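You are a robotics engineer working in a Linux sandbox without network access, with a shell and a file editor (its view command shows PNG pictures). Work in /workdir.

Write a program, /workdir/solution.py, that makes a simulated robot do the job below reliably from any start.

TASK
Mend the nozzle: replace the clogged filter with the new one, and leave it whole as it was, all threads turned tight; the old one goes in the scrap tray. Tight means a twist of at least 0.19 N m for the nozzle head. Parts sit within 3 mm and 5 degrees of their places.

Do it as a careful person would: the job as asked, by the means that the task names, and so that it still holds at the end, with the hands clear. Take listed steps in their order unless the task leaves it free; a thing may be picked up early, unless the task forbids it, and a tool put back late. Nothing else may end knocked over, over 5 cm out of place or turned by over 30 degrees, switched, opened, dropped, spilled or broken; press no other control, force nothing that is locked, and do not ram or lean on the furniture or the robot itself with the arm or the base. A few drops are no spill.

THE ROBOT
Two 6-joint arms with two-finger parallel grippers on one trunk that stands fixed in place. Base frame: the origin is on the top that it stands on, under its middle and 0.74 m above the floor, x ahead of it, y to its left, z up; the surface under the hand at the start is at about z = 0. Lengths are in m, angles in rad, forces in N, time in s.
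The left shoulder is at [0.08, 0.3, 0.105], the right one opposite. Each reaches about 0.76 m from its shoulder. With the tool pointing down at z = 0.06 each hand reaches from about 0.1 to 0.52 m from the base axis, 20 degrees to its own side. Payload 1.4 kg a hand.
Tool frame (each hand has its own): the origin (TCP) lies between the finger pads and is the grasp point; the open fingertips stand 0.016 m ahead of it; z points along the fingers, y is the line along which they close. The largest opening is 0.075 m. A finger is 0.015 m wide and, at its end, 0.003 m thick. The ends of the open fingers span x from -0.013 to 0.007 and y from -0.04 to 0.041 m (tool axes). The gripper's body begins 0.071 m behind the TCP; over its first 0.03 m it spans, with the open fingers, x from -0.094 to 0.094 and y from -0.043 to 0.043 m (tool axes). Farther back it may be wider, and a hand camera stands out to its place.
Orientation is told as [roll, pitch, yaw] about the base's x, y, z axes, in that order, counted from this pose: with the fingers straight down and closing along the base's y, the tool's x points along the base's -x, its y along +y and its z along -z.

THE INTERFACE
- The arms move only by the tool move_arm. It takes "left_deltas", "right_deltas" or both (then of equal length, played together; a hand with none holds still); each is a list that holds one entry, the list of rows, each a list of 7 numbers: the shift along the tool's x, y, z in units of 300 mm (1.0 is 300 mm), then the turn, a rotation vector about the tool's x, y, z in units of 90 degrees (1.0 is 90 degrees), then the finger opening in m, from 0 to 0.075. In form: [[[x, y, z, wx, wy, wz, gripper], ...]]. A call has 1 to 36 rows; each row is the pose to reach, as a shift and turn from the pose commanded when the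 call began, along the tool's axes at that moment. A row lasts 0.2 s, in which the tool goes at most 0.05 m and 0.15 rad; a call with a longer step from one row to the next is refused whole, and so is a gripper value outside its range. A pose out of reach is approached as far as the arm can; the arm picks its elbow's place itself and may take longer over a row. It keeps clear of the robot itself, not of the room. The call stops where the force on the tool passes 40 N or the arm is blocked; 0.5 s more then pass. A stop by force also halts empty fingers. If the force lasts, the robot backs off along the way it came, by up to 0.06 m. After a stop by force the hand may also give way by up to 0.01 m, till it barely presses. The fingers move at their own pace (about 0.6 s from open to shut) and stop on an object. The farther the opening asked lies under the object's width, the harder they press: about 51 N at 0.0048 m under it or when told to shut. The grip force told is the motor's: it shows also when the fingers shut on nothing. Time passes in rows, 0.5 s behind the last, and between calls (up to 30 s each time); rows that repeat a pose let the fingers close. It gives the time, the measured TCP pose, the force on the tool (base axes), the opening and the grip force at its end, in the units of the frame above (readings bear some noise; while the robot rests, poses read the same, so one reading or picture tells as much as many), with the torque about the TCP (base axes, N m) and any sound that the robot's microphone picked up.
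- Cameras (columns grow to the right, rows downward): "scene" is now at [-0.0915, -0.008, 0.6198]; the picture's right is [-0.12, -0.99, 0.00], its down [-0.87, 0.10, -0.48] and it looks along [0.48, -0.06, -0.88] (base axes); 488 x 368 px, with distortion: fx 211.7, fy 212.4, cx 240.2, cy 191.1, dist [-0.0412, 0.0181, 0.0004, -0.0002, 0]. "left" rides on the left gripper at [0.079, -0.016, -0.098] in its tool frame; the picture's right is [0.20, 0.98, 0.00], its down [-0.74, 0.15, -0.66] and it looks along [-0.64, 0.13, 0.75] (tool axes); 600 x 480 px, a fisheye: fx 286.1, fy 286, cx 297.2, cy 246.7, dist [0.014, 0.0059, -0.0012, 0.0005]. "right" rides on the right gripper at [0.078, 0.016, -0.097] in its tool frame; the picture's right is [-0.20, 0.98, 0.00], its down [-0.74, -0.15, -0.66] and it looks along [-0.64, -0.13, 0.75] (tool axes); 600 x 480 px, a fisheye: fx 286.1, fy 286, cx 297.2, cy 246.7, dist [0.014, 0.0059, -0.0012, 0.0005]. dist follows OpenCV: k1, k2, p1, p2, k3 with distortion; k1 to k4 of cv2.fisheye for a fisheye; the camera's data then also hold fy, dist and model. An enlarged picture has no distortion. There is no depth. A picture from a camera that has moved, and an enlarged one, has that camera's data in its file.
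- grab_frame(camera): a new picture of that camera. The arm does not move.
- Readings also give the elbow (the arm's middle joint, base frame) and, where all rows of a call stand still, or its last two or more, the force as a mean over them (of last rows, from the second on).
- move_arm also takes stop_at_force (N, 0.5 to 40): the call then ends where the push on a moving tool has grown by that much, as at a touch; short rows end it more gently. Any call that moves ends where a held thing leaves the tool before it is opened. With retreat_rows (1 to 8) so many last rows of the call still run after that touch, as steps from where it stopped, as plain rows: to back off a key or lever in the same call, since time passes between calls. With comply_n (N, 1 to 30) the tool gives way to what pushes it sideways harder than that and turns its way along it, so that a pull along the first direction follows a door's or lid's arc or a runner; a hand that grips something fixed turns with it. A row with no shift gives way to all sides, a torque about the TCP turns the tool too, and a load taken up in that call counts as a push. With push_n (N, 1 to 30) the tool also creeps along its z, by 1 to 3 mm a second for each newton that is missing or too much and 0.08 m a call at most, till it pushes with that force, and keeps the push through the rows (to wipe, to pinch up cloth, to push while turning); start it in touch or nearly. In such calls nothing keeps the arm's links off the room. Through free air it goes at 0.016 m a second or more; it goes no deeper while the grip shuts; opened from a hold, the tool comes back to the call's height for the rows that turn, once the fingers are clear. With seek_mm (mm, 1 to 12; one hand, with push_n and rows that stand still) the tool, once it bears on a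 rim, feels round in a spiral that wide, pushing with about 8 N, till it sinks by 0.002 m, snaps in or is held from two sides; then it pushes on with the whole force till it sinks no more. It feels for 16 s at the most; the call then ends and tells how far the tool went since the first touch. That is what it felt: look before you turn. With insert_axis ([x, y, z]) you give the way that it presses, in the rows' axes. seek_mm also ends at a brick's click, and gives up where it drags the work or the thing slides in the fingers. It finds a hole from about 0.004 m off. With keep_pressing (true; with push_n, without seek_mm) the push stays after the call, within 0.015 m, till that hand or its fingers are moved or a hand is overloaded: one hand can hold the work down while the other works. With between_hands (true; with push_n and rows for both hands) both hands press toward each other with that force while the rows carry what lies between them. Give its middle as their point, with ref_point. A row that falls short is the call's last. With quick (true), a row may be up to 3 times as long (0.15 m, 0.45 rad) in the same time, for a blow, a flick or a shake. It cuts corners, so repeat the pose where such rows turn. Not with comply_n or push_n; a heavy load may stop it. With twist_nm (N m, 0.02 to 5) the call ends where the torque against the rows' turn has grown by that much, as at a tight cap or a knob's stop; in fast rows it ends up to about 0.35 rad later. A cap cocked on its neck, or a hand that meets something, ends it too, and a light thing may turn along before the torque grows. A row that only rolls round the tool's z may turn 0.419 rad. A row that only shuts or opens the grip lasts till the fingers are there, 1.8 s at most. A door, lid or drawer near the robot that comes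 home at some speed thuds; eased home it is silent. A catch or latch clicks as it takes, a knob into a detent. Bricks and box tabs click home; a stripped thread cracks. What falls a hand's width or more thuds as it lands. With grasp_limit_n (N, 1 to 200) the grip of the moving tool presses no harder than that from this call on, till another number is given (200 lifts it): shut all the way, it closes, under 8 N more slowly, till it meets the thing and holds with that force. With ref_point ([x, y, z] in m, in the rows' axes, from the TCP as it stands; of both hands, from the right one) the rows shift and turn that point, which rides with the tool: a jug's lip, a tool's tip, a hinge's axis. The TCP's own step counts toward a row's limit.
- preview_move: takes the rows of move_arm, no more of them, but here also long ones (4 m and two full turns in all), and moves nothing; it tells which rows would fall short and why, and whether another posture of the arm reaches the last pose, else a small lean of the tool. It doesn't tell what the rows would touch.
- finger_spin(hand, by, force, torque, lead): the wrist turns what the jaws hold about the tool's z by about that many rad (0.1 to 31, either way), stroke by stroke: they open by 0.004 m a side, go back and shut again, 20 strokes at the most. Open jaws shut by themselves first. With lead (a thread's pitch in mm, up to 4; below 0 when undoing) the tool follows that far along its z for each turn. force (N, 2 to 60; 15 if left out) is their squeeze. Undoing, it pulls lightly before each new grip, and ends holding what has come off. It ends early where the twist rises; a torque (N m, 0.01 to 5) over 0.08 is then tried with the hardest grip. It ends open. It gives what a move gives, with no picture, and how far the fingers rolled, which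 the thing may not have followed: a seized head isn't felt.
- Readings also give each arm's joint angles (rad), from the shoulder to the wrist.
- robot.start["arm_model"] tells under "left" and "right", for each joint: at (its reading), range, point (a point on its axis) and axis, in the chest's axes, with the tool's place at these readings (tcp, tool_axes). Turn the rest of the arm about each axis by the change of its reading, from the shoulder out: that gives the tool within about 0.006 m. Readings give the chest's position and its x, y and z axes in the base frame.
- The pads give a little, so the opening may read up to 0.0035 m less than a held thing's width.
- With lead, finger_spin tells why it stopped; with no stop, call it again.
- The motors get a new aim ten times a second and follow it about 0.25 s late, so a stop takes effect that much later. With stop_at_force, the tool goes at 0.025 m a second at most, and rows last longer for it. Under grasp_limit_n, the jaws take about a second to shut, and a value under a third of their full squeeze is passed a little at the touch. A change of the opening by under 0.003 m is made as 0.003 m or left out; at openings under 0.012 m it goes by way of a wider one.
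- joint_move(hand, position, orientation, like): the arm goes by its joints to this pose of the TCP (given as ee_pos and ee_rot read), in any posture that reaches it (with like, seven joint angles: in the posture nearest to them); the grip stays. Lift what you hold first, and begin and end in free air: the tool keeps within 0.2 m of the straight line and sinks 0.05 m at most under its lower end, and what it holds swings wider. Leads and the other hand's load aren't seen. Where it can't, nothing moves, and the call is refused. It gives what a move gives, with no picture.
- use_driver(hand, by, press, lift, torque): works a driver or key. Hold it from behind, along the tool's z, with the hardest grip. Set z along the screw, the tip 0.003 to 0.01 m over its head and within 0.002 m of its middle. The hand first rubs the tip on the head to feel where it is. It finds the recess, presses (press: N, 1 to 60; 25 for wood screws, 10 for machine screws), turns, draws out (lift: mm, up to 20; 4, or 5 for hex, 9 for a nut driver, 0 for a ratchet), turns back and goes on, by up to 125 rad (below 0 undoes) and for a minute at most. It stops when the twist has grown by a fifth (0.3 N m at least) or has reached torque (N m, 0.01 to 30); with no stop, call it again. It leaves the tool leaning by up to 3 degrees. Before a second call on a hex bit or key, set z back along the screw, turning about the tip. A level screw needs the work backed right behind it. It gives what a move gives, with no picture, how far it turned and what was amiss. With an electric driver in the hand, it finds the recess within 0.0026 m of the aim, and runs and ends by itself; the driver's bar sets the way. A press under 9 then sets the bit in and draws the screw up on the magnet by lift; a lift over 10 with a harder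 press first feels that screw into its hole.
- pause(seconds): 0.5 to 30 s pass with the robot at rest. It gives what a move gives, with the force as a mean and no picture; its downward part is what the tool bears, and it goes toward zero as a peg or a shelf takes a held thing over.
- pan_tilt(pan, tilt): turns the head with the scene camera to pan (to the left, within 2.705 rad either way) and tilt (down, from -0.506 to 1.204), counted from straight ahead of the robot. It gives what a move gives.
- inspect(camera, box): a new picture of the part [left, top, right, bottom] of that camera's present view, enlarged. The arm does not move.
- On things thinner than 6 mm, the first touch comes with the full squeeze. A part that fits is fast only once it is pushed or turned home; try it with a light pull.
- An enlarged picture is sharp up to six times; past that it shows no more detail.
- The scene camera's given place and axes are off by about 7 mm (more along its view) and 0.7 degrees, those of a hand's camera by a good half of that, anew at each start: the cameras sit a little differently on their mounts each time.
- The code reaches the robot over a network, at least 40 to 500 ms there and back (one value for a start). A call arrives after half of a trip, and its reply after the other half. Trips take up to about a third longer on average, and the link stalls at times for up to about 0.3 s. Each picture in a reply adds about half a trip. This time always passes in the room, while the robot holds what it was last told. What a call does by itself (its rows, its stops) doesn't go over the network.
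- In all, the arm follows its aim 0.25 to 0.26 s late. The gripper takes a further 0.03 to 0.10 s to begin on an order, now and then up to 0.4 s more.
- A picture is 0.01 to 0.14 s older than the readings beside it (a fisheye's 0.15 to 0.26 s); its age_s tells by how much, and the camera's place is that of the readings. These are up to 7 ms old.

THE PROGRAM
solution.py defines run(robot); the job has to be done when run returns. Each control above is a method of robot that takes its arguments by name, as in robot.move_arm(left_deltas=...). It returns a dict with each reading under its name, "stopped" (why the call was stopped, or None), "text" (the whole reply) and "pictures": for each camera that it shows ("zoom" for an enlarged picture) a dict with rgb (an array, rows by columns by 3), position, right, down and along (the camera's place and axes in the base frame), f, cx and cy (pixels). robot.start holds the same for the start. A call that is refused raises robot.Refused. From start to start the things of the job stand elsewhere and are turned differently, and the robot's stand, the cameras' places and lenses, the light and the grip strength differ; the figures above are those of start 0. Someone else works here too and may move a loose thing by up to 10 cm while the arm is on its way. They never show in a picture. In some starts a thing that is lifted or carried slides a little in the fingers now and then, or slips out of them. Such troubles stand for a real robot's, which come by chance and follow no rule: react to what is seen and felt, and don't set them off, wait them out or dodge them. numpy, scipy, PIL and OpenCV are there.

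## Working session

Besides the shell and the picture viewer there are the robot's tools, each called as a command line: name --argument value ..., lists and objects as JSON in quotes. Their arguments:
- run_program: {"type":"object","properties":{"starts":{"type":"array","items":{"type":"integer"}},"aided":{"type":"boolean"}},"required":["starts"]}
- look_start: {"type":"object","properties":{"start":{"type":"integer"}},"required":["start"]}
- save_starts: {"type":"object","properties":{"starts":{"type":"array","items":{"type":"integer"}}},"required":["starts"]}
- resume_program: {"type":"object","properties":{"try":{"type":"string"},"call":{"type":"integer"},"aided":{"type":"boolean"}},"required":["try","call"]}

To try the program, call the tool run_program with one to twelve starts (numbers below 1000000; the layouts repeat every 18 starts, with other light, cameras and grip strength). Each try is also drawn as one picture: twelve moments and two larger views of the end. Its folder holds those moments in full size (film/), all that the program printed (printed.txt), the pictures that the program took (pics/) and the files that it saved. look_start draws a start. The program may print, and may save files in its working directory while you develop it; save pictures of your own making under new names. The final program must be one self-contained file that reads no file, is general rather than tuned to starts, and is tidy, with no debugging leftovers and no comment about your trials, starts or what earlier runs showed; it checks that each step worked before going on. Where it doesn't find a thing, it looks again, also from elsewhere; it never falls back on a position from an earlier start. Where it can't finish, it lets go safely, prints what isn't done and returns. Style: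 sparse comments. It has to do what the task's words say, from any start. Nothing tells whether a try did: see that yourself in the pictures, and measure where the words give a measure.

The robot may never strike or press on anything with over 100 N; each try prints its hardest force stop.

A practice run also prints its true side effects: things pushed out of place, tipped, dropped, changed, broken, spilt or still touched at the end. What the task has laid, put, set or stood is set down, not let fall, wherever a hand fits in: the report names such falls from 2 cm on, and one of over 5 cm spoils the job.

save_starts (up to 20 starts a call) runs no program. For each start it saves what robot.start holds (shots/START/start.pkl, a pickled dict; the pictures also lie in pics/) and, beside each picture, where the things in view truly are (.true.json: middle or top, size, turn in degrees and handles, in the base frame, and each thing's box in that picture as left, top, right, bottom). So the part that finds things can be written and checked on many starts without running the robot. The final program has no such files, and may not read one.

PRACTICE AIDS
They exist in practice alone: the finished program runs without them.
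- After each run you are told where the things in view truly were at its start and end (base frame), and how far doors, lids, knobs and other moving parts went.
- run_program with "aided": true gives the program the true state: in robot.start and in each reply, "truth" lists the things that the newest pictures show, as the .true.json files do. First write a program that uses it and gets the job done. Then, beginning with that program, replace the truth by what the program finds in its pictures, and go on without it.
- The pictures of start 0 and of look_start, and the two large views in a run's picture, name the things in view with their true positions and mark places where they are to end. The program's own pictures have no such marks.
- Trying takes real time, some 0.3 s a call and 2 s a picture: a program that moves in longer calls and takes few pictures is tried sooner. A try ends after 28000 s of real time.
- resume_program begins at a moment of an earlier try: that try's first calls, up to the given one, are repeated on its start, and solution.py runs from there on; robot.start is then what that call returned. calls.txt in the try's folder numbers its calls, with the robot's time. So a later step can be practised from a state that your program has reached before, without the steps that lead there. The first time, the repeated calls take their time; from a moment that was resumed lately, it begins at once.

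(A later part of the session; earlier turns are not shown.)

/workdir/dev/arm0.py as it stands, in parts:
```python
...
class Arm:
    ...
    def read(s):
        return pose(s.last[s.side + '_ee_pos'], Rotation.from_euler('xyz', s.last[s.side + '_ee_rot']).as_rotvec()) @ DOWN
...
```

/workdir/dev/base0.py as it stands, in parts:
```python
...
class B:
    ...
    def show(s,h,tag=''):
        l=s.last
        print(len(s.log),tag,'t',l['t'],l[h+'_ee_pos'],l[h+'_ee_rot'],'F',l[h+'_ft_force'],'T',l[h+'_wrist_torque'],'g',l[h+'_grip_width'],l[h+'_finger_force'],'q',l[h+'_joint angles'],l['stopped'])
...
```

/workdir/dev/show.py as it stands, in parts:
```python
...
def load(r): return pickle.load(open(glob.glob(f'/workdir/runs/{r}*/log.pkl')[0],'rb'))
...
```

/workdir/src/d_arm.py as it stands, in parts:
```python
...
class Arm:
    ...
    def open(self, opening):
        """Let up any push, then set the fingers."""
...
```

View /workdir/m1.png

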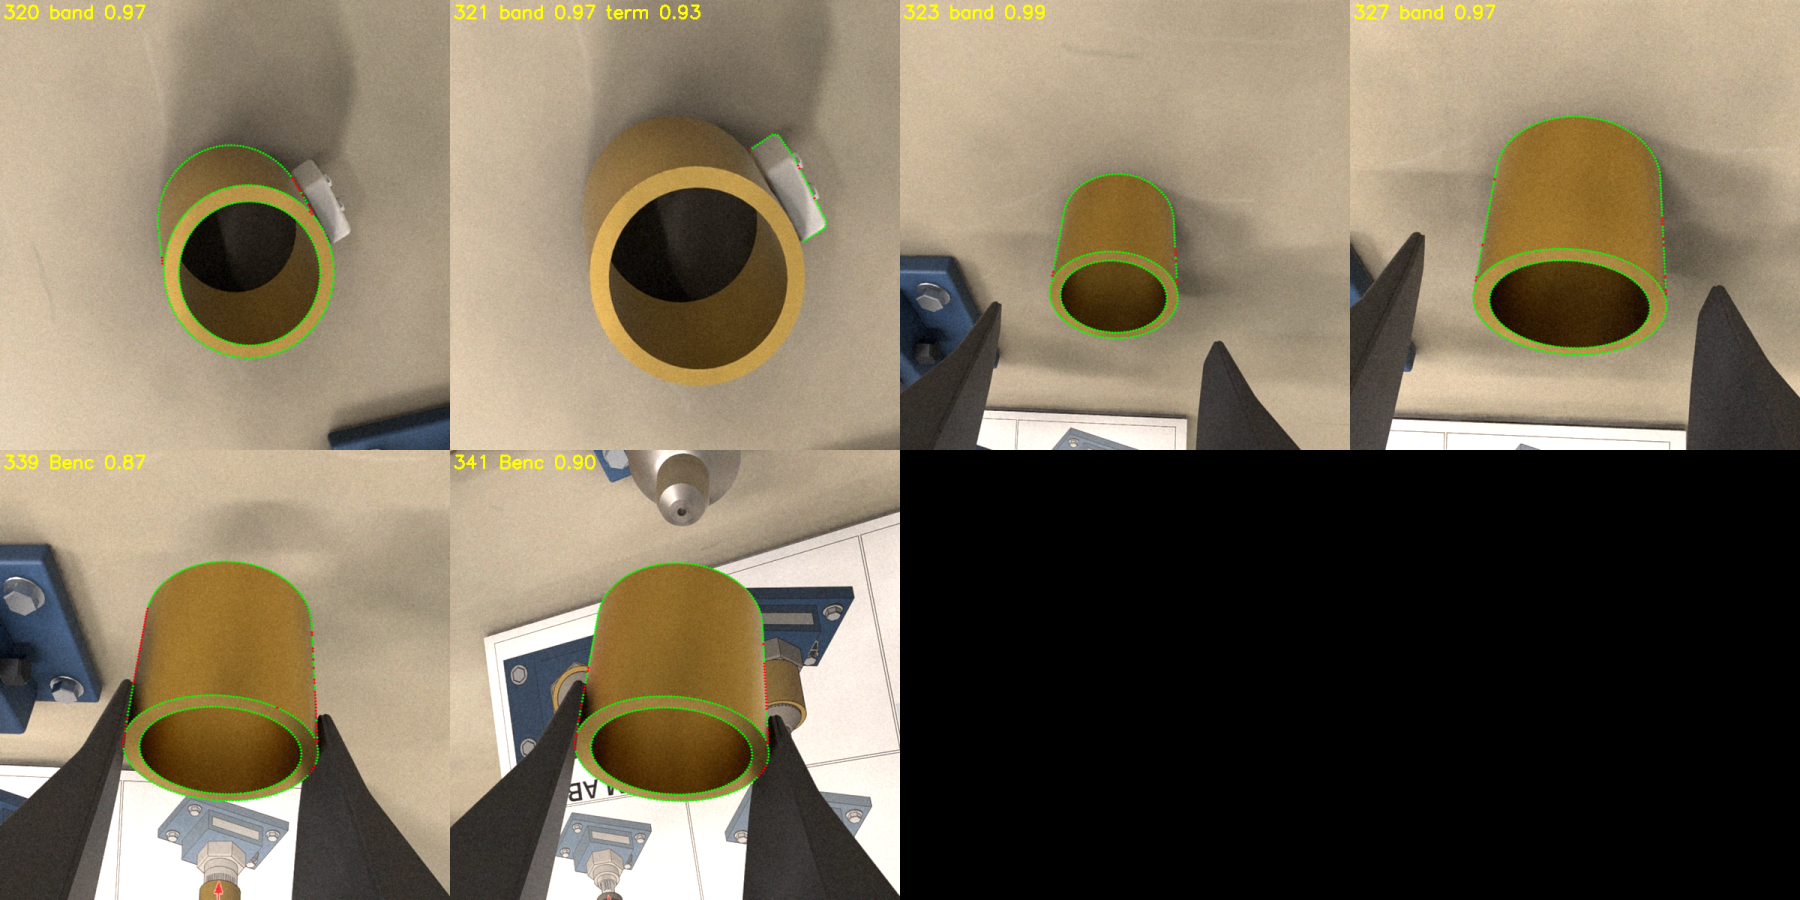

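```bash
cd /workdir; sed -n '322,330p' runs/019_start19/calls.txt | cut -c1-400; python - <<'E'
exec(open('/workdir/dev/show.py').read().split("if __name__")[0])
D=load('019_start19')
for e in D['log']:
    if e['n'] in (326,343,894): print({k:v for k,v in e['reply'].items() if k!='truth' and not k.startswith('right')}, e['sag'].round(3).tolist())
print(D['start']['arm_model']['left'])
E
grep -rn "short\|reach" runs/00[3-9]*/printed.txt runs/01[0-2]*/printed.txt | cut -c1-420 | head -12
```

```text
322 675.4 s move_arm
323 675.6 s inspect
324 677.2 s move_arm
325 678.6 s move_arm
326 680.0 s move_arm
327 680.2 s inspect
328 681.4 s move_arm
329 682.4 s move_arm
330 683.3 s move_arm
{'stopped': None, 't': 680.0, 'left_ee_pos': [0.2461, 0.2518, 0.05], 'left_ee_rot': [-0.003, -0.298, -0.26], 'left_ft_force': [-1.2, 1.4, 2.1], 'left_wrist_torque': [-0.01, 0.07, -0.1], 'left_grip_width': 0.075, 'left_finger_force': 0.0, 'left_joint angles': [0.251, -0.398, 0.0, 2.431, 0.81, 1.566, -0.009], 'left_elbow': [-0.02, 0.3199, 0.3481], 'left hand out of reach, approached as far as the arm can': "row 3 (row 3: the arm would meet the robot's body; short by 0.004 m and 0.0 rad)", "left joints allow a turn about the tool's z of": [0.0, -2.269], 'head pan, tilt': [-0.002, 1.052], 'sound': []} [-0.01, 0.008, 0.017, -0.027, -0.008, -0.03]
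{'stopped': None, 't': 703.7, 'left_ee_pos': [0.3136, 0.1057, 0.2305], 'left_ee_rot': [-0.012, -0.361, -0.602], 'left_ft_force': [3.0, -1.4, 1.9], 'left_mean force': [3.24, -1.17, 1.47], 'left_wrist_torque': [0.07, 0.04, 0.0], 'left_grip_width': 0.0477, 'left_finger_force': 32.1, 'left_joint angles': [0.651, 0.098, 0.0, 1.293, 1.391, 1.576, 0.045], 'left_elbow': [0.0959, 0.2722, 0.368], "left joints allow a turn about the tool's z of": [2.094, -2.094], 'head pan, tilt': [-0.002, 1.052], 'sound': []} [-0.019, 0.004, 0.08, -0.08, -0.017, -0.028]
{'stopped': None, 't': 1375.9, 'left_ee_pos': [0.222, 0.2614, 0.0948], 'left_ee_rot': [-0.009, -0.304, -0.277], 'left_ft_force': [1.2, -1.1, 2.4], 'left_wrist_torque': [0.06, 0.04, 0.04], 'left_grip_width': 0.0748, 'left_finger_force': 0.0, 'left_joint angles': [0.222, -0.538, 0.0, 2.327, 1.051, 1.546, -0.052], 'left_elbow': [-0.0519, 0.3251, 0.332], 'left hand out of reach, approached as far as the arm can': "row 1 (row 1: the arm would meet the robot's body; short by 0.008 m and 0.017 rad)", "left joints allow a turn about the tool's z of": [0.0, -2.094], 'head pan, tilt': [-0.002, 1.052], 'sound': []} [-0.041, 0.08, 0.08, -0.08, -0.005, 0.071]
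{'at': [0.00873, 0.43982, 0.0, 1.28596, 1.42611, 1.55893, 0.01222], 'range': [[-2.58309, 3.01942], [-1.53589, 2.05949], [0.0, 0.0], [0.03491, 3.05433], [-1.53589, 1.53589], [0.03491, 3.10669], [-2.05949, 2.05949]], 'point': [[0.06, 0.3, -0.0409], [0.08, 0.2998, 0.0], [0.08, 0.2998, 0.0], [0.1924, 0.2988, 0.2389], [0.4437, 0.2966, 0.2604], [0.4825, 0.2963, 0.1859], [0.4426, 0.2962, 0.1511]], 'axis': [[0.0, 0.0, -1.0], [0.0087, 1.0, 0.0], [0.0, 0.0, 0.0], [0.0087, 1.0, 0.0], [0.0087, 1.0, 0.0], [0.9999, -0.0087, -0.0104], [0.0105, 0.0118, 0.9999]], 'slides': [False, False, False, False, False, False, False], 'tcp': [0.3972, 0.2945, 0.0205], 'tool_axes': [[-0.9999, -0.0035, 0.0105], [-0.0036, 0.9999, -0.0118], [-0.0105, -0.0118, -0.9999]]}
```

```bash
cd /workdir; ls; wc -l src/*.py dev/*.py
```

```text
__pycache__
build.sh
dev
m1.png
m2.png
mont.py
old
pics
runs
shots
solution.py
src
start0
  100 src/a_geometry.py
   85 src/b_models.py
  136 src/c_vision.py
  208 src/d_arm.py
  239 src/e_bench.py
  188 src/f_finder.py
  171 src/g_handler.py
  197 src/h_job.py
   56 dev/arm0.py
   39 dev/ba.py
   43 dev/base0.py
   20 dev/e1.py
   25 dev/e2.py
   11 dev/e3.py
   18 dev/e4.py
   21 dev/e5.py
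   18 dev/e6.py
   11 dev/e7.py
    6 dev/ed.py
   55 dev/lib.py
   18 dev/pics.py
   21 dev/show.py
   10 dev/slides.py
    5 dev/steps.py
   60 dev/tail.py
   20 dev/util.py
   84 dev/vis0.py
 1865 total
```

```bash
cd /workdir; cat src/a_*.py src/b_*.py src/d_*.py
```

```text
"""Replace the clogged filter of the nozzle and put the nozzle together again."""
import cv2
import numpy as np
from numpy.linalg import inv, norm
from scipy.optimize import least_squares
from scipy.spatial import ConvexHull, KDTree

UP = np.array([0., 0., 1.])
AROUND = np.arange(-15, 16) * .2


def pose(place=(0, 0, 0), turn=(0, 0, 0)):
    T = np.eye(4)
    T[:3, :3] = cv2.Rodrigues(np.array(turn, float))[0]
    T[:3, 3] = place
    return T


def rotvec(R):
    return cv2.Rodrigues(np.array(R, float))[0][:, 0]


def apply(T, points):
    return np.asarray(points, float) @ T[:3, :3].T + T[:3, 3]


def gap(A, B):
    """Shift and turn from pose A to pose B, along the base's axes."""
    return np.r_[B[:3, 3] - A[:3, 3], rotvec(B[:3, :3] @ A[:3, :3].T)]


def moved(T, shift, turn=(0, 0, 0)):
    S = pose(turn=turn) @ T
    S[:3, 3] = T[:3, 3] + shift
    return S


def spun(T, angle):
    return T @ pose(turn=angle * UP)


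def swung(point, turn):
    """The motion that turns about a point."""
    return pose(point, turn) @ pose(-np.asarray(point))


def wrap(angle):
    return (angle + np.pi) % (2 * np.pi) - np.pi


def heading(vector):
    return np.arctan2(vector[1], vector[0])


def toward(angle):
    return np.array([np.cos(angle), np.sin(angle), 0])


def tilt(T):
    return np.arccos(np.clip(T[2, 2], -1, 1))


def levelled(T, height=0.):
    return pose((*T[:2, 3], height), heading(T[:3, 0]) * UP)


def grid(span, step):
    line = np.arange(-int(span / step), int(span / step) + 1) * step
    return box(line, line, (0,))


def ring(radius, z, x=0., y=0., n=64):
    a = np.arange(n) * 2 * np.pi / n
    return np.c_[x + radius * np.cos(a), y + radius * np.sin(a), np.full(n, z)]


def box(xs, ys, zs):
    return np.array([(x, y, z) for x in xs for y in ys for z in zs], float)


def hull(profile, **options):
    return np.vstack([ring(radius, z, **options) for radius, z in profile])


def bevelled(x, y, foot, top, bevel):
    return np.vstack([box((a - x, x - a), (b - y, y - b), (foot + c, top - c))
                      for a, b, c in bevel * (1 - np.eye(3))])


def shell(solids, step):
    """Points all over the faces of convex solids."""
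    points = []
    for corners in solids:
        if np.ptp(corners, axis=0).all():
            planes = ConvexHull(corners).equations
            cells = box(*(np.linspace(a, b, int((b - a) / step) + 2) for a, b in zip(corners.min(0), corners.max(0))))
            depths = cells @ planes[:, :3].T + planes[:, 3]
            depth, normal = depths.max(1), planes[depths.argmax(1), :3]
            points.append((cells - depth[:, None] * normal)[abs(depth) < step / 2])
    return np.vstack(points)


# A model lists convex solids from back to front, as seen from the eye; one without a colour only hides others.
PLAIN, BLUE, GOLD, RED, DARK, LIGHT = np.array([(0, 0, 0), (-1, 0, 1), (1, 0, -1), (.5, -1, -1), (-1, -1, -1), (1, 1, 2)], float)


def end_face(eye, height, *circles):
    """Circles on whichever end of a round part shows."""
    return [(ring(radius, height * (eye[2] > 0)), colour) for radius, colour in circles if not 0 < eye[2] < height]


def band_model(eye):
    return [(hull([(.0245, 0), (.0245, .0443)]), GOLD)] + end_face(eye, .0443, (.0245, GOLD), (.0204, DARK))


def terminal_model(eye):
    band = [(band_model(eye)[0][0], None)]
    terminal = [(bevelled(.0045, .009, .012, .0337, .001) + (.0275, 0, 0), LIGHT)]
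    return band + terminal if eye[0] > .025 else terminal + band


def head_model(eye):
    solids = [(hull([(.02, 0), (.02, .0339)]), PLAIN), (hull([(.02, .0339), (.009, .0469)]), PLAIN),
              (hull([(.009, .0469), (.0086, .0605), (.0034, .0654)]), PLAIN)]
    if eye[2] > .034:
        return solids + [(ring(.0014, .0654), DARK)] * bool(eye[2] > .1)
    return solids[::-1] + end_face(eye, .034, (.02, PLAIN), (.0165, DARK))


def filter_model(eye):
    return [(hull([(.0089, 0), (.01, .0011), (.01, .0489), (.0089, .05)]), PLAIN)] + end_face(eye, .05, (.0089, PLAIN))


def tray_model(eye):
    corners = [hull([(.0065, .0005), (.0065, .0295)], x=x, y=y, n=16) for x in (-.0485, .0485) for y in (-.0485, .0485)]
    return [(np.vstack(corners), RED)]


def fixture_model(eye):
    solids = [(bevelled(.0448, .065, 0, .012, .0011), BLUE)]
    for x in (-.0302, .0302):
        for y in (-.05235, .05235):
            solids += [(hull([(.0084, .012), (.0084, .0133)], x=x, y=y, n=32), PLAIN),
                       (hull([(.007, .0136), (.0065, .019)], x=x, y=y, n=12), None)]
    solids += [(box((-.01, .01), (.03, .047), (.017, .036)), None), (bevelled(.0361, .0361, .01, .0408, .003), BLUE)]
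    if eye[0] < -.05:
        solids += [(box((-.0367,), (-.0314, .0314), (.02, .0345)), PLAIN)]
    return solids + [(hull([(.0291, .041), (.0291, .0605)], n=6), PLAIN)]


MOUTH = .083  # height of the filter's bore
BORE = hull([(.0108, .05), (.0108, MOUTH)])


def nozzle_model(count):
    """The fixture with the first so many of filter, head and band on it."""
    collar = [(hull([(.02, .062), (.02, .074)]), PLAIN)]
    boss = [(hull([(.016, .074), (.016, .081), (.0135, MOUTH)]), PLAIN), (ring(.011, MOUTH), PLAIN)]
    head, band = ([(corners + seat * UP, colour) for corners, colour in model(UP)]
                  for model, seat in ((head_model, .074), (band_model, .062)))
    top = [collar + boss, collar + boss + [(hull([(.0105, MOUTH), (.0105, .104)]), None)], collar + head, band + head[2:]]
    return lambda eye: fixture_model(eye) + top[count]


def solids_of(model):
    return [corners for corners, _ in model(UP)]


def jaws(opening, sections):
    """Both fingers in the tool frame, from sections of (z, span in x, span outward from the pad)."""
    return [np.vstack([box(xs, side * (opening / 2 + np.array(ys)), (z,)) for z, xs, ys in sections])
            for side in (-1, 1)]


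def fingertip_model(opening):
    tips = jaws(opening, [(.016, (-.0046, .0062), (0, .0028)), (-.003, (-.02155, .0063), (0, .00615))])
    roots = jaws(opening, [(-.002, (-.0215, .0073), (0, .007)), (-.023, (-.042, .008), (0, .018))])
    return lambda eye: [(tips[0], DARK), (roots[0], None), (tips[1], DARK), (roots[1], None)]


FINGER = [(.0165, (-.005, .007), (0, .0035)), (-.003, (-.023, .007), (0, .007)),
          (-.045, (-.065, .01), (0, .033)), (-.07, (-.065, .01), (0, .033))]
FINGER_POINTS = shell([jaws(0, FINGER[i:i + 2])[1] for i in range(3)], .005)
WRIST_POINTS = shell([box((-.097, .097), (-.045, .045), (-.068, -.12)), hull([(.06, -.1), (.06, -.27)], x=-.045)], .014)
MAST_POINTS = shell([hull([(.05, 0), (.05, .03)]), hull([(.03, 0), (.03, .4)])], .008)


class Trouble(Exception):
    """A step went wrong."""


JOINTS = [0, 1, 3, 4, 5, 6]
FRICTION = np.array([.005, .012, .009, .0095, .0105, .009])  # how far each joint trails its command
PAD = np.array([-.001, 0, .008])  # where a held part's axis runs between the pads
WIDE = .075


def grasp_pose(point, yaw, lean=0.):
    """Tool pose with the pads at this point, the fingers leaning toward the heading yaw."""
    return pose(point, yaw * UP) @ pose(turn=(0, np.pi - lean, 0)) @ pose(-PAD)


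class Arm:
    """One arm. Poses are true ones: its readings, corrected by what its camera has shown."""

    def __init__(self, robot, side):
        self.robot, self.side, self.reading = robot, side, robot.start
        model, chest = robot.start['arm_model'][side], np.array(robot.start['chest position'])
        axes, points, self.zero, self.limits = (np.array(model[key])[JOINTS] for key in ('axis', 'point', 'at', 'range'))
        self.axes, self.points = axes / norm(axes, axis=1, keepdims=True), points + chest
        self.screws = np.array([np.r_[np.c_[np.cross(np.eye(3), axis), np.cross(point, axis)], np.zeros((1, 4))]
                                for axis, point in zip(self.axes, self.points)])
        self.home = pose(model['tcp'] + chest, rotvec(np.transpose(model['tool_axes'])))
        self.base = self.points[0] * [1, 1, 0]
        self.offsets, self.sag = np.zeros(6), np.zeros(6)
        self.aim = self.command = self.joints
        self.opening = WIDE
        self.lens = robot.start['pictures'][side]
        self.mount = inv(self.tool) @ camera_pose(self.lens)
        self.calibrated = False
        self.load = self.held = self.gripped = None

    @property
    def joints(self):
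        return np.array(self.reading[self.side + '_joint angles'])[JOINTS]

    @property
    def width(self):
        return self.reading[self.side + '_grip_width']

    @property
    def twist(self):
        return self.reading[self.side + '_wrist_torque'][2]

    @property
    def tool(self):
        return self.forward(self.joints)

    @property
    def target(self):
        return self.forward(self.aim)

    def chain(self, q):
        """Tool pose and Jacobian by the arm's own model."""
        angles = (q - self.zero)[:, None, None]
        links = np.eye(4) + np.sin(angles) * self.screws + (1 - np.cos(angles)) * self.screws @ self.screws
        for i in range(1, 6):
            links[i] = links[i - 1] @ links[i]
        T = links[5] @ self.home
        axes, points = (np.einsum('nij,nj->ni', links[:, :3, :3], vectors) for vectors in (self.axes, self.points))
        return T, np.hstack([np.cross(axes, T[:3, 3] - points - links[:, :3, 3]), axes]).T

    def forward(self, q):
        return self.chain(q + self.offsets)[0]

    def bearing(self, point):
        return heading(point - self.base)

    def solve(self, T, margin=.07):
        """Joint angles that reach a pose with room to spare, or None."""
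        bearing, sign = self.bearing(T[:3, 3]), self.axes[0, 2]
        q = np.array([sign * bearing, .3, 1.5, 1., 1.57, -sign * wrap(heading(T[:3, 1]) - np.pi / 2 - bearing)])
        for _ in range(20):
            F, J = self.chain(q + self.offsets)
            miss = gap(F, T)
            if abs(miss).max() < 5e-5:
                free = (q > self.limits[:, 0] + margin).all() and (q < self.limits[:, 1] - margin).all()
                return q if free and q[2] > 7 * margin else None
            step = np.linalg.solve(J.T @ J + 1e-5 * np.eye(6), J.T @ miss)
            q = q + step * min(1, .5 / abs(step).max())
        return None

    def reach(self, T):
        q = self.solve(T, .02)
        if q is None:
            raise Trouble(f'a pose is out of reach of the {self.side} arm')
        return q

    def lifted(self, T, rise):
        """The pose so much higher, leant outward and drawn in as far as the reach demands."""
        outward = toward(self.bearing(T[:3, 3]))
        for inward in np.arange(0, .3, .03):
            for lean in np.arange(0, .45, .05):
                S = moved(T, rise * UP - inward * outward, lean * np.cross(outward, UP))
                if self.solve(S) is not None:
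                    return S
        return moved(T, rise * UP)

    def fan(self, T):
        """An upright pose, spun every way that faces away from this arm."""
        return [spun(T, self.bearing(T[:3, 3]) - heading(T[:3, 0]) + yaw) for yaw in AROUND if abs(yaw) < 1.7]

    def sweep(self, corners):
        """Joint angles, row by row, of a move by the joints."""
        path = []
        for start, goal in zip(corners, corners[1:]):
            count = max(norm(gap(self.forward(start), self.forward(goal))[:3]) / .025, abs(goal - start).max() / .135, 1)
            while True:
                leg = np.linspace(start, goal, int(np.ceil(count)) + 1)
                poses = [self.chain(q)[0] for q in leg]
                if all(norm(d[:3]) < .04 and norm(d[3:]) < .145 for d in map(gap, poses, poses[1:])):
                    break
                count *= 1.2
            path += list(leg[1:])
        return path

    def send(self, commands, **options):
        """Command these joint angles in turn; True if a stop that was asked for ended it."""
        path = self.sweep([self.command] + commands)
        for i in range(0, len(path), 34):
            part = path[i:i + 34]
            back = inv(self.chain(self.command)[0])
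            steps = [back @ self.chain(q)[0] for q in part + part[-1:] * 2]
            rows = [np.r_[D[:3, 3] / .3, rotvec(D[:3, :3]) * 2 / np.pi, self.opening].tolist() for D in steps]
            self.reading = self.robot.move_arm(**{self.side + '_deltas': [rows]}, **options)
            self.command, stopped = part[-1], self.reading['stopped']
            if stopped:
                self.aim, self.command = self.joints, self.joints + self.sag
            if self.load and self.width < self.gripped - .003:
                part, self.load = self.load, None
                raise Trouble(f'the {part.name} slipped from the fingers')
            if stopped and 'twist_nm' not in options:
                raise Trouble(f'the {self.side} arm was stopped: {stopped}')
            if stopped:
                return True
        return False

    def follow(self, corners, **options):
        """Move through these joint angles, leading each joint by its friction."""
        ways = np.diff([self.joints] + corners, axis=0)
        ways[0] *= abs(ways[0]) > .0015
        self.aim = corners[-1]
        return self.send(list(corners + self.sag + FRICTION * np.clip(ways / 3e-4, -1, 1)), **options)

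    def straight(self, T, step=.012):
        start, goal = self.target, self.reach(T)
        way = gap(start, T)
        count = int(max(norm(way[:3]) / step, norm(way[3:]) / .1)) + 1
        corners = [self.solve(moved(start, *np.split(way * i / count, 2)), 0) for i in range(1, count)]
        self.follow([q for q in corners if q is not None] + [goal])

    def settle(self, T, within=.001):
        """Go to a pose through free air, and learn the joints' sag till the readings agree."""
        if abs(gap(self.target, T)).max() > 2e-4:
            self.straight(T)
        for _ in range(7):
            miss = gap(self.tool, T)
            if norm(miss[:2]) < within and abs(miss[2]) < 1.5 * within and norm(miss[3:]) < 12 * within:
                return
            short = self.aim - self.joints
            self.sag = np.clip(self.sag + np.sign(short) * np.maximum(abs(short) - .002, abs(short) / 2), -.08, .08)
            self.follow([self.aim])

    def lower(self, T, lag=.005):
        """Go down to a pose and on till the load bears; tells how far above the pose that was."""
        for height in np.arange(self.tool[2, 3] - T[2, 3], -.018, -.004)[1:]:
            self.straight(moved(T, height * UP))
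            if self.tool[2, 3] - self.target[2, 3] > lag:
                break
        return self.tool[2, 3] - T[2, 3]

    def shut(self, force):
        self.opening = 0.
        self.send([self.command], grasp_limit_n=force)
        self.gripped = self.width

    def open(self, opening):
        """Let up any push, then set the fingers."""
        if not self.opening:
            self.load = None
            self.follow([self.joints])
        if self.opening != min(opening, WIDE):
            self.opening = min(opening, WIDE)
            self.send([self.command])

    def bulk(self, opening=None):
        """Points on the hand in the tool frame: at this opening, or as it is with its load."""
        finger = FINGER_POINTS + (0, (opening or self.width) / 2, 0)
        load = [apply(self.held, self.load.points)] if self.load and not opening else []
        return np.vstack([finger, finger * (1, -1, 1), WRIST_POINTS] + load)

    def look(self, point, radius):
        """An enlarged picture from the hand's camera of the ball round this point."""
        tool, lens = self.tool, self.lens
        local = apply(inv(tool @ self.mount), point)
        middle = lens['f'] * np.arctan2(norm(local[:2]), local[2]) * local[:2] / norm(local[:2])
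        half = np.clip(lens['f'] * radius / norm(local), 50, 200)
        middle = np.clip(middle + [lens['cx'], lens['cy']], half, np.array(lens['rgb'].shape[1::-1]) - half)
        reply = self.robot.inspect(camera=self.side, box=np.r_[middle - half, middle + half].astype(int).tolist())
        hidden = [apply(tool, finger) for finger in jaws(self.width + .0005, FINGER)]
        if self.load:
            hidden += self.load.solids(tool @ self.held)
        return View(reply['pictures']['zoom'], tool @ self.mount, hidden)
```

```bash
cd /workdir; cat src/c_*.py src/e_*.py
```

```text
class View:
    """A picture without distortion, with the camera's pose, in which the outlines of models are found."""

    def __init__(self, picture, camera=None, masks=()):
        self.rgb = picture['rgb']
        self.size = np.array(self.rgb.shape[1::-1])
        self.camera = camera_pose(picture) if camera is None else camera
        self.f, self.centre = picture['f'], np.array([picture['cx'], picture['cy']])
        self.masks = list(masks)
        self.image = cv2.GaussianBlur(self.rgb.astype(np.float32), (0, 0), .9)

    def pixels(self, points):
        local = (points - self.camera[:3, 3]) @ self.camera[:3, :3]
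        return self.f * local[..., :2] / np.maximum(local[..., 2:], 1e-3) + self.centre

    def inside(self, uv, border=4):
        return ((uv > border) & (uv < self.size - 1 - border)).all(-1)

    def paint(self, canvas, points, value):
        corners = np.clip(self.pixels(points), -3000, 3000) * 16
        cv2.fillConvexPoly(canvas, cv2.convexHull(corners.round().astype(np.int32)), value, shift=4)

    def cover(self, solids):
        """The pixels that these solids take up."""
        canvas = np.zeros(self.rgb.shape[:2], np.uint8)
        for corners in solids:
            self.paint(canvas, corners, 1)
        return canvas > 0

    def outline(self, model, T, step=4.):
        """Visible outline points of a model, their normals in the picture and the change of colour there."""
        model = model(apply(inv(T), self.camera[:3, 3]))
        order = np.zeros(self.rgb.shape[:2], np.uint8)
        found = []
        for k, (corners, _) in enumerate(model, 1):
            uv = self.pixels(apply(T, corners))
            i = cv2.convexHull(uv.astype(np.float32), returnPoints=False)[:, 0]
            i = np.r_[i, i[0]]
            sides = np.diff(uv[i], axis=0)
            lengths = norm(sides, axis=1)
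            run = np.r_[0, np.cumsum(lengths)]
            at = np.arange(step / 2, min(run[-1], 6000), step)
            j = np.searchsorted(run, at) - 1
            part = ((at - run[j]) / lengths[j])[:, None]
            points = corners[i[j]] * (1 - part) + corners[i[j + 1]] * part
            found.append(np.c_[points, sides[j, ::-1] * [1, -1] / lengths[j, None], np.full(len(j), k)])
            self.paint(order, apply(T, corners), k)
        for corners in self.masks:
            self.paint(order, corners, len(model) + 1)
        found = np.vstack(found)
        uv = self.pixels(apply(T, found[:, :3]))
        found, uv = found[self.inside(uv)], uv[self.inside(uv)]
        points, normals, solid = found[:, :3], found[:, 3:5], found[:, 5].astype(int)
        inner, outer = (order[tuple((uv + side * normals).round().astype(int).T[::-1])] for side in (-2, 2))
        colours = [None] + [colour for _, colour in model] + [None]
        drawn = np.array([colour is not None for colour in colours])
        colours = np.array([PLAIN if colour is None else colour for colour in colours])
        seen = drawn[solid] & (inner <= solid) & (outer < solid)
        change = colours[outer] - colours[solid]
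        change /= np.maximum(norm(change, axis=1, keepdims=True), 1e-6)
        return points[seen], normals[seen], change[seen]

    def edges(self, uv, normals, change, reach):
        """Distance along each normal to the likeliest edge, and that edge's strength."""
        t = np.arange(-reach - 1, reach + 1.1, .5)
        profile = 0
        for side in (-1.5, 0, 1.5):
            line = (uv + side * normals[:, ::-1] * [1, -1])[:, None] + t[:, None] * normals[:, None]
            profile += cv2.remap(self.image, line.astype(np.float32), None, cv2.INTER_LINEAR,
                                 borderMode=cv2.BORDER_REPLICATE) / 3
        slope = (profile[:, 2:] - profile[:, :-2]) / (profile.mean((1, 2), keepdims=True) + 15)
        g = np.where(change.any(1)[:, None], 1.4 * (slope * change[:, None]).sum(2), norm(slope, axis=2) / 1.7)
        peak = (g[:, 1:-1] >= g[:, :-2]) & (g[:, 1:-1] > g[:, 2:])
        worth = np.sqrt(np.maximum(g[:, 1:-1], 0)) * np.exp(-(t[2:-2] / reach) ** 2) * peak
        i, j = np.arange(len(uv)), worth.argmax(1) + 1
        a, b, c = g[i, j - 1], g[i, j], g[i, j + 1]
        fine = np.clip(.25 * (a - c) / np.minimum(a - 2 * b + c, -1e-9), -.5, .5)
        return t[j + 1] + fine, np.where(worth.max(1) > 0, b, 0)

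    def fit(self, model, T, shift, turn, reach):
        """Pose that lays the outline on the picture's edges, and the share of the outline that agrees.

        shift and turn tell how far the given pose may be off along its own axes, reach how far in pixels."""
        start, x = T, np.zeros(6)
        firmness = np.r_[np.broadcast_to(shift, 3), np.broadcast_to(turn, 3)] ** -2.
        for reach in [r for r in (18, 13, 9, 6, 4, 3, 2, 2) if r <= reach]:
            points, normals, change = self.outline(model, T)
            if len(points) < 15:
                return T, 0.
            uv = self.pixels(apply(T, points))
            offset, strength = self.edges(uv, normals, change, reach)
            goal = (uv * normals).sum(1) + offset

            def miss(x):
                return (self.pixels(apply(start @ pose(x[:3], x[3:]), points)) * normals).sum(1) - goal

            for softness in (2, 3, 4, 4):
                r = miss(x)
                J = np.array([(miss(x + 1e-5 * e) - r) / 1e-5 for e in np.eye(6)]).T
                w = np.clip(strength / .03, 0, 1) ** 2 / (1 + (r / max(reach / softness, .8)) ** 2) ** 2 / 4
                x = x - np.linalg.solve(J.T @ (J * w[:, None]) + np.diag(firmness), J.T @ (w * r) + firmness * x)
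            T = start @ pose(x[:3], x[3:])
        return T, float(np.sum((abs(miss(x)) < 1.2) & (strength > .012)) / max(len(points), 30))

    def slopes(self, blur):
        image = cv2.GaussianBlur(self.image, (0, 0), blur)
        level = cv2.GaussianBlur(image.mean(2), (0, 0), 3 * blur)[..., None] + 15
        return [cv2.Sobel(image, cv2.CV_32F, i, 1 - i) / 8 * blur / level for i in (1, 0)]

    def match(self, model, T, shifts, slopes):
        """For each shift of the model, how much of its outline runs along edges."""
        points, normals, change = self.outline(model, T, 5.)
        if len(points) < 12:
            return np.zeros(len(shifts))
        uv = self.pixels(apply(T, points) + shifts[:, None]).astype(np.float32)
        gx, gy = (cv2.remap(slope, uv, None, cv2.INTER_LINEAR) for slope in slopes)
        nx, ny = normals.T[:, :, None].astype(np.float32)
        across, along = gx * nx + gy * ny, gx * ny - gy * nx
        g = np.where(change.any(1), 1.4 * (across * change).sum(2), (norm(across, axis=2) - norm(along, axis=2)) / 1.7)
        return (g / (abs(g) + .02)).sum(1) / max(len(points), 25)

    def locate(self, model, guesses, span, shift, turn, blur=4., tries=4, axes=np.eye(3)):
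        """Slide the model from each guess in the plane of two axes, and fit the likeliest; best first."""
        scale = norm(guesses[0][:3, 3] - self.camera[:3, 3]) / self.f
        shifts, slopes = grid(span, max(blur * scale, span / 25)) @ axes.T, self.slopes(blur)
        scores = np.array([self.match(model, T, shifts, slopes) for T in guesses])
        starts = [moved(guesses[i], shifts[scores[i].argmax()]) for i in np.argsort(-scores.max(1))[:tries]]
        fits = [self.fit(model, T, shift, turn, reach * blur) for T in starts for reach in (1.5, 4.5)]
        return sorted(fits, key=lambda fit: -fit[1])


def camera_pose(picture):
    axes = np.c_[picture['right'], picture['down'], picture['along']]
    return pose(picture['position'], rotvec(axes))


class Thing:
    """Something of the job. Its place is the pose of its foot, or None while that is not known."""

    def __init__(self, name, model, radius, height, attitudes):
        self.name, self.model, self.radius, self.height, self.attitudes = name, model, radius, height, attitudes
        self.points = shell(solids_of(model), .004)
        self.sway = (.03, .03, .2)
        self.place, self.sought = None, False

    def middle(self, T=None):
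        return apply(self.place if T is None else T, self.height / 2 * UP)

    def solids(self, T=None):
        return [apply(self.place if T is None else T, corners) for corners in solids_of(self.model)]


class Part(Thing):
    """A round part. It is lined up at the height gate over its seat, and rests so much play higher till screwed in."""

    def __init__(self, name, model, radius, height, grip, leans, seat, gate, play=0.):
        self.grip, self.leans, self.seat, self.gate, self.play = grip, leans, seat, gate, play
        self.lying = pose(radius * UP, (0, np.pi / 2, 0)) @ pose(-height / 2 * UP)
        attitudes = [pose()] + [pose(turn=yaw * UP) @ self.lying for yaw in np.radians(np.arange(0, 360, 15))]
        super().__init__(name, model, radius, height, attitudes)
        self.sway = (.06, .06, 1e-4)


def room(obstacles, points):
    return min(obstacles.query(points, distance_upper_bound=.03)[0].min(), .03)


class Bench:
    """What is known of the things, and how the hands move among them and look at them."""

    def __init__(self, robot):
        self.robot = robot
        self.arms = self.left, self.right = Arm(robot, 'left'), Arm(robot, 'right')
        self.band = Part('heater band', band_model, .0245, .0443, .026, (.3, .15, .45, .6), seat=.062, gate=.116)
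        self.head = Part('nozzle head', head_model, .02, .0654, .02, (0, .15, .3, .45, .6), seat=.074, gate=.097, play=.006)
        self.old, self.new = (Part(name, filter_model, .01, .05, .042, (.15, .3, .45, .6, 0), seat=.054, gate=.088)
                              for name in ('clogged filter', 'new filter'))
        yaws = [pose(turn=yaw * UP) for yaw in np.radians(np.arange(-90, 90, 10))]
        self.fixture = Thing('nozzle', nozzle_model(3), .08, .14, yaws)
        self.tray = Thing('scrap tray', tray_model, .078, .03, yaws[:9])
        self.fixture.points = shell(solids_of(nozzle_model(0)), .004)
        self.tray.points = self.tray.points[abs(self.tray.points[:, :2]).max(1) > .051]
        self.band.points = shell(solids_of(terminal_model), .004)
        self.parts = [self.old, self.new, self.head, self.band]
        self.things = [self.fixture, self.tray] + self.parts
        self.stack = [self.old, self.head, self.band]
        self.clutter = np.zeros((0, 3))

    @property
    def nozzle(self):
        return self.fixture.place

    def set_nozzle(self, T):
        for part in self.stack:
            part.place = T @ (pose(part.seat * UP) if self.nozzle is None else inv(self.nozzle) @ part.place)
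        self.fixture.place = T

    def top(self, apart=None):
        return max([MOUTH] + [part.seat + part.height for part in self.stack if part is not apart])

    def over_nozzle(self, point):
        return norm((point - self.nozzle[:3, 3])[:2]) < .03

    def forget(self, thing):
        self.stack = [part for part in self.stack if part is not thing]
        thing.place = None

    def note(self, thing, T):
        """Take down a thing's place; a part that sits true in the nozzle is counted to its stack."""
        self.forget(thing)
        thing.place, local = T, inv(self.nozzle) @ T
        offset = apply(local, thing.height * UP) - thing.height * UP
        if thing in self.parts and norm(offset[:2]) < .003 and tilt(local) < .1 and -.004 < offset[2] - thing.seat < .003 + thing.play:
            thing.place = self.nozzle @ pose(offset[2] * UP, heading(local[:3, 0]) * UP)
            self.stack = sorted(self.stack + [thing], key=self.parts.index)

    def standing(self):
        return [thing for thing in self.things if thing.place is not None]

    def obstacles(self, arm, apart=None):
        other = self.right if arm is self.left else self.left
        things = [apply(thing.place, thing.points) for thing in self.standing() if thing is not apart]
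        return KDTree(np.vstack([self.clutter, MAST_POINTS, apply(other.tool, other.bulk())] + things))

    def travel(self, arm, goal):
        """Go to a pose by the lowest way that keeps clear of everything."""
        ends, end = (arm.target, goal), arm.reach(goal)
        points, obstacles = arm.bulk(), self.obstacles(arm)
        lows = [apply(T, points)[:, 2].min() for T in ends]
        spares = [room(obstacles, apply(T, points)) - .005 for T in ends]

        def clear(q):
            T = arm.forward(q)
            wanted = min(spare + max(norm(gap(T, E)[:3]) - .08, 0) / 2 for spare, E in zip(spares, ends))
            return room(obstacles, apply(T, points)) > min(wanted, .02) and apply(T, points)[:, 2].min() > min(lows) - .012

        near = norm(gap(*ends)[:2]) < .03
        for level in (0, .085, .11, .14, .17, .2)[0 if near else 1:]:
            vias = [arm.solve(arm.lifted(T, level - low)) for T, low in zip(ends, lows) if low < level]
            corners = [q for q in vias if q is not None for _ in range(2)] + [end]
            if all(map(clear, arm.sweep([arm.aim] + corners))):
                arm.follow(corners)
                return
        raise Trouble(f'there is no free way for the {arm.side} arm')

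    def rest(self, arm):
        """Draw the hand back to its own side, out of the head camera's view of the work."""
        bearing = .8 * np.sign(arm.base[1])
        goal = grasp_pose(arm.base + .2 * toward(bearing) + .16 * UP, bearing, .1)
        if norm(gap(arm.target, goal)[:3]) > .02:
            self.travel(arm, goal)

    def bring_in(self, arm):
        """Make way for this arm, and get it ready for work."""
        self.rest(self.right if arm is self.left else self.left)
        if not arm.calibrated:
            self.calibrate_mount(arm)

    def overlook(self, arm, point, turn=0.):
        """Take the hand's camera high over a point, turned so far from the arm's own direction."""
        self.travel(arm, arm.lifted(grasp_pose((*point[:2], .17), arm.bearing(point) + turn), .01))
        if not arm.load:
            arm.open(WIDE)

    def calibrate_mount(self, arm):
        """Find how the camera sits on the hand, by the fingertips."""
        shifts = np.vstack([grid(.011, .0015) + z * UP for z in np.arange(-.0105, .011, .0015)])
        for opening in (.04, .03, .052):
            arm.open(opening)
            view = arm.look(apply(arm.tool, PAD), .05)
            view.camera, view.masks = arm.mount, []
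            model = fingertip_model(arm.width)
            T = pose(shifts[view.match(model, pose(), shifts, view.slopes(2.5)).argmax()])
            T, quality = view.fit(model, T, .006, .002, 6)
            if quality > .5:
                arm.mount, arm.calibrated = inv(T) @ arm.mount, True
                arm.open(WIDE)
                return
        raise Trouble(f'the {arm.side} camera does not show its fingertips')

    def calibrate_joints(self, arm):
        """Find the errors of the joints' readings by views of the nozzle from several sides; False if it is not there."""
        start, sights = levelled(self.nozzle), []
        for turn in (0, 1.4, -1.4, .7, -.7):
            if len(sights) < 3:
                self.overlook(arm, start[:3, 3], turn)
                seen = self.nozzle_from(arm, .035, .02, .06)
                if seen is not None:
                    sights.append((arm.joints, inv(arm.tool) @ seen @ pose(.05 * UP)))
        if len(sights) < 2:
            return False

        def misses(x):
            nozzle = moved(start, (*x[9:11], .05), x[11] * UP)
            seen = [gap(nozzle, arm.chain(q + x[:6])[0] @ pose(turn=x[6:9]) @ T) for q, T in sights]
            return np.r_[np.ravel(seen / np.repeat([.0007, .007], 3)), x / np.repeat([.03, .006, .012, .03], [6, 3, 2, 1])]

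        x = least_squares(misses, np.zeros(12), loss='soft_l1', x_scale=.01, jac='3-point').x
        arm.offsets, arm.mount = x[:6], pose(turn=x[6:9]) @ arm.mount
        self.set_nozzle(moved(start, (*x[9:11], 0), x[11] * UP))
        return True

    def nozzle_from(self, arm, span, shift, turn):
        view = arm.look(self.nozzle[:3, 3] + .05 * UP, .105)
        T, quality = view.locate(nozzle_model(len(self.stack)), [levelled(self.nozzle)], span, shift, turn)[0]
        return T if quality > .45 else None

    def see_nozzle(self, arm):
        T = self.nozzle_from(arm, .01, .005, .012)
        if T is not None:
            self.set_nozzle(T)

    def see(self, arm, thing, guesses, span, doubt=False):
        """Look for a thing round these guesses, and note its place if it shows; in doubt, tell the filters by shade."""
        at_nozzle = thing in self.parts and self.over_nozzle(thing.middle(guesses[0]))
        if at_nozzle:
            before = self.nozzle
            self.see_nozzle(arm)
            guesses = [self.nozzle @ inv(before) @ T for T in guesses]
        view = arm.look(thing.middle(guesses[0]), np.hypot(thing.radius, thing.height / 2) + .012 + span)
        if at_nozzle and thing.model is filter_model:
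            view.masks.append(apply(self.nozzle, BORE))
        T, quality = view.locate(thing.model, guesses, span, .008, thing.sway, tries=8)[0]
        if at_nozzle:
            seat = self.nozzle @ pose((thing.seat + thing.play / 2) * UP, heading((inv(self.nozzle) @ T)[:3, 0]) * UP)
            seated = view.fit(thing.model, seat, (.0003, .0003, .004), (.005, .005, 1e-4), 13)
            T, quality = seated if seated[1] > quality - .05 else (T, quality)
        elif doubt and thing.model is filter_model:
            shade = view.image.max(2)
            quality *= (np.median(shade[view.cover(thing.solids(T))]) < .55 * np.median(shade)) == (thing is self.old)
        if quality > (.48 if thing in self.parts else .38) + doubt * (.1 if at_nozzle else .22):
            self.note(thing, T)
            return True
        return False

    def confirm(self, arm, thing, span):
        if not self.see(arm, thing, [thing.place], span):
            self.forget(thing)
            raise Trouble(f'the {thing.name} is not where it was')

    def see_load(self, arm):
        """Note how the load sits in the fingers now, if it shows; it may have slid and swung between the pads."""
        part, tool, held = arm.load, arm.tool, arm.held

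        def model(eye):
            return [(apply(held, corners), colour) for corners, colour in part.model(apply(inv(held), eye))]

        view = arm.look(part.middle(tool @ held), .055)
        view.masks = []
        freedom = (.004, .002, .004), (.03, .08, .03)
        T, quality = view.fit(model, tool, *freedom, 9)
        if quality < .78:
            guesses = [tool @ swung(PAD, (0, angle, 0)) for angle in np.arange(-6, 7) * .12]
            slid = view.locate(model, guesses, .02, *freedom, axes=tool[:3, [0, 2, 1]])[0]
            T, quality = slid if slid[1] > quality + .03 else (T, quality)
        if quality > .5:
            arm.held = inv(tool) @ T @ held
        return quality > .5

    def see_terminal(self, arm):
        """Note which way the band's terminal points, by a look from the side; True if it shows."""
        band = self.band
        for turn in (-1.7, 1.7, -.6, .6):
            self.overlook(arm, band.middle(), turn)
            self.confirm(arm, band, .015)
            view = arm.look(band.middle(), .045)
            T = view.fit(band_model, band.place, .002, (.02, .02, 1e-4), 9)[0]
            guesses = [spun(T, angle) for angle in np.arange(-52, 53) * .06]
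            T, quality = view.locate(terminal_model, guesses, 0, 1e-4, (1e-3, 1e-3, .1), blur=3.)[0]
            if quality > .4:
                band.place = spun(band.place, heading((inv(band.place) @ T)[:3, 0]))
                return True
        return False
```

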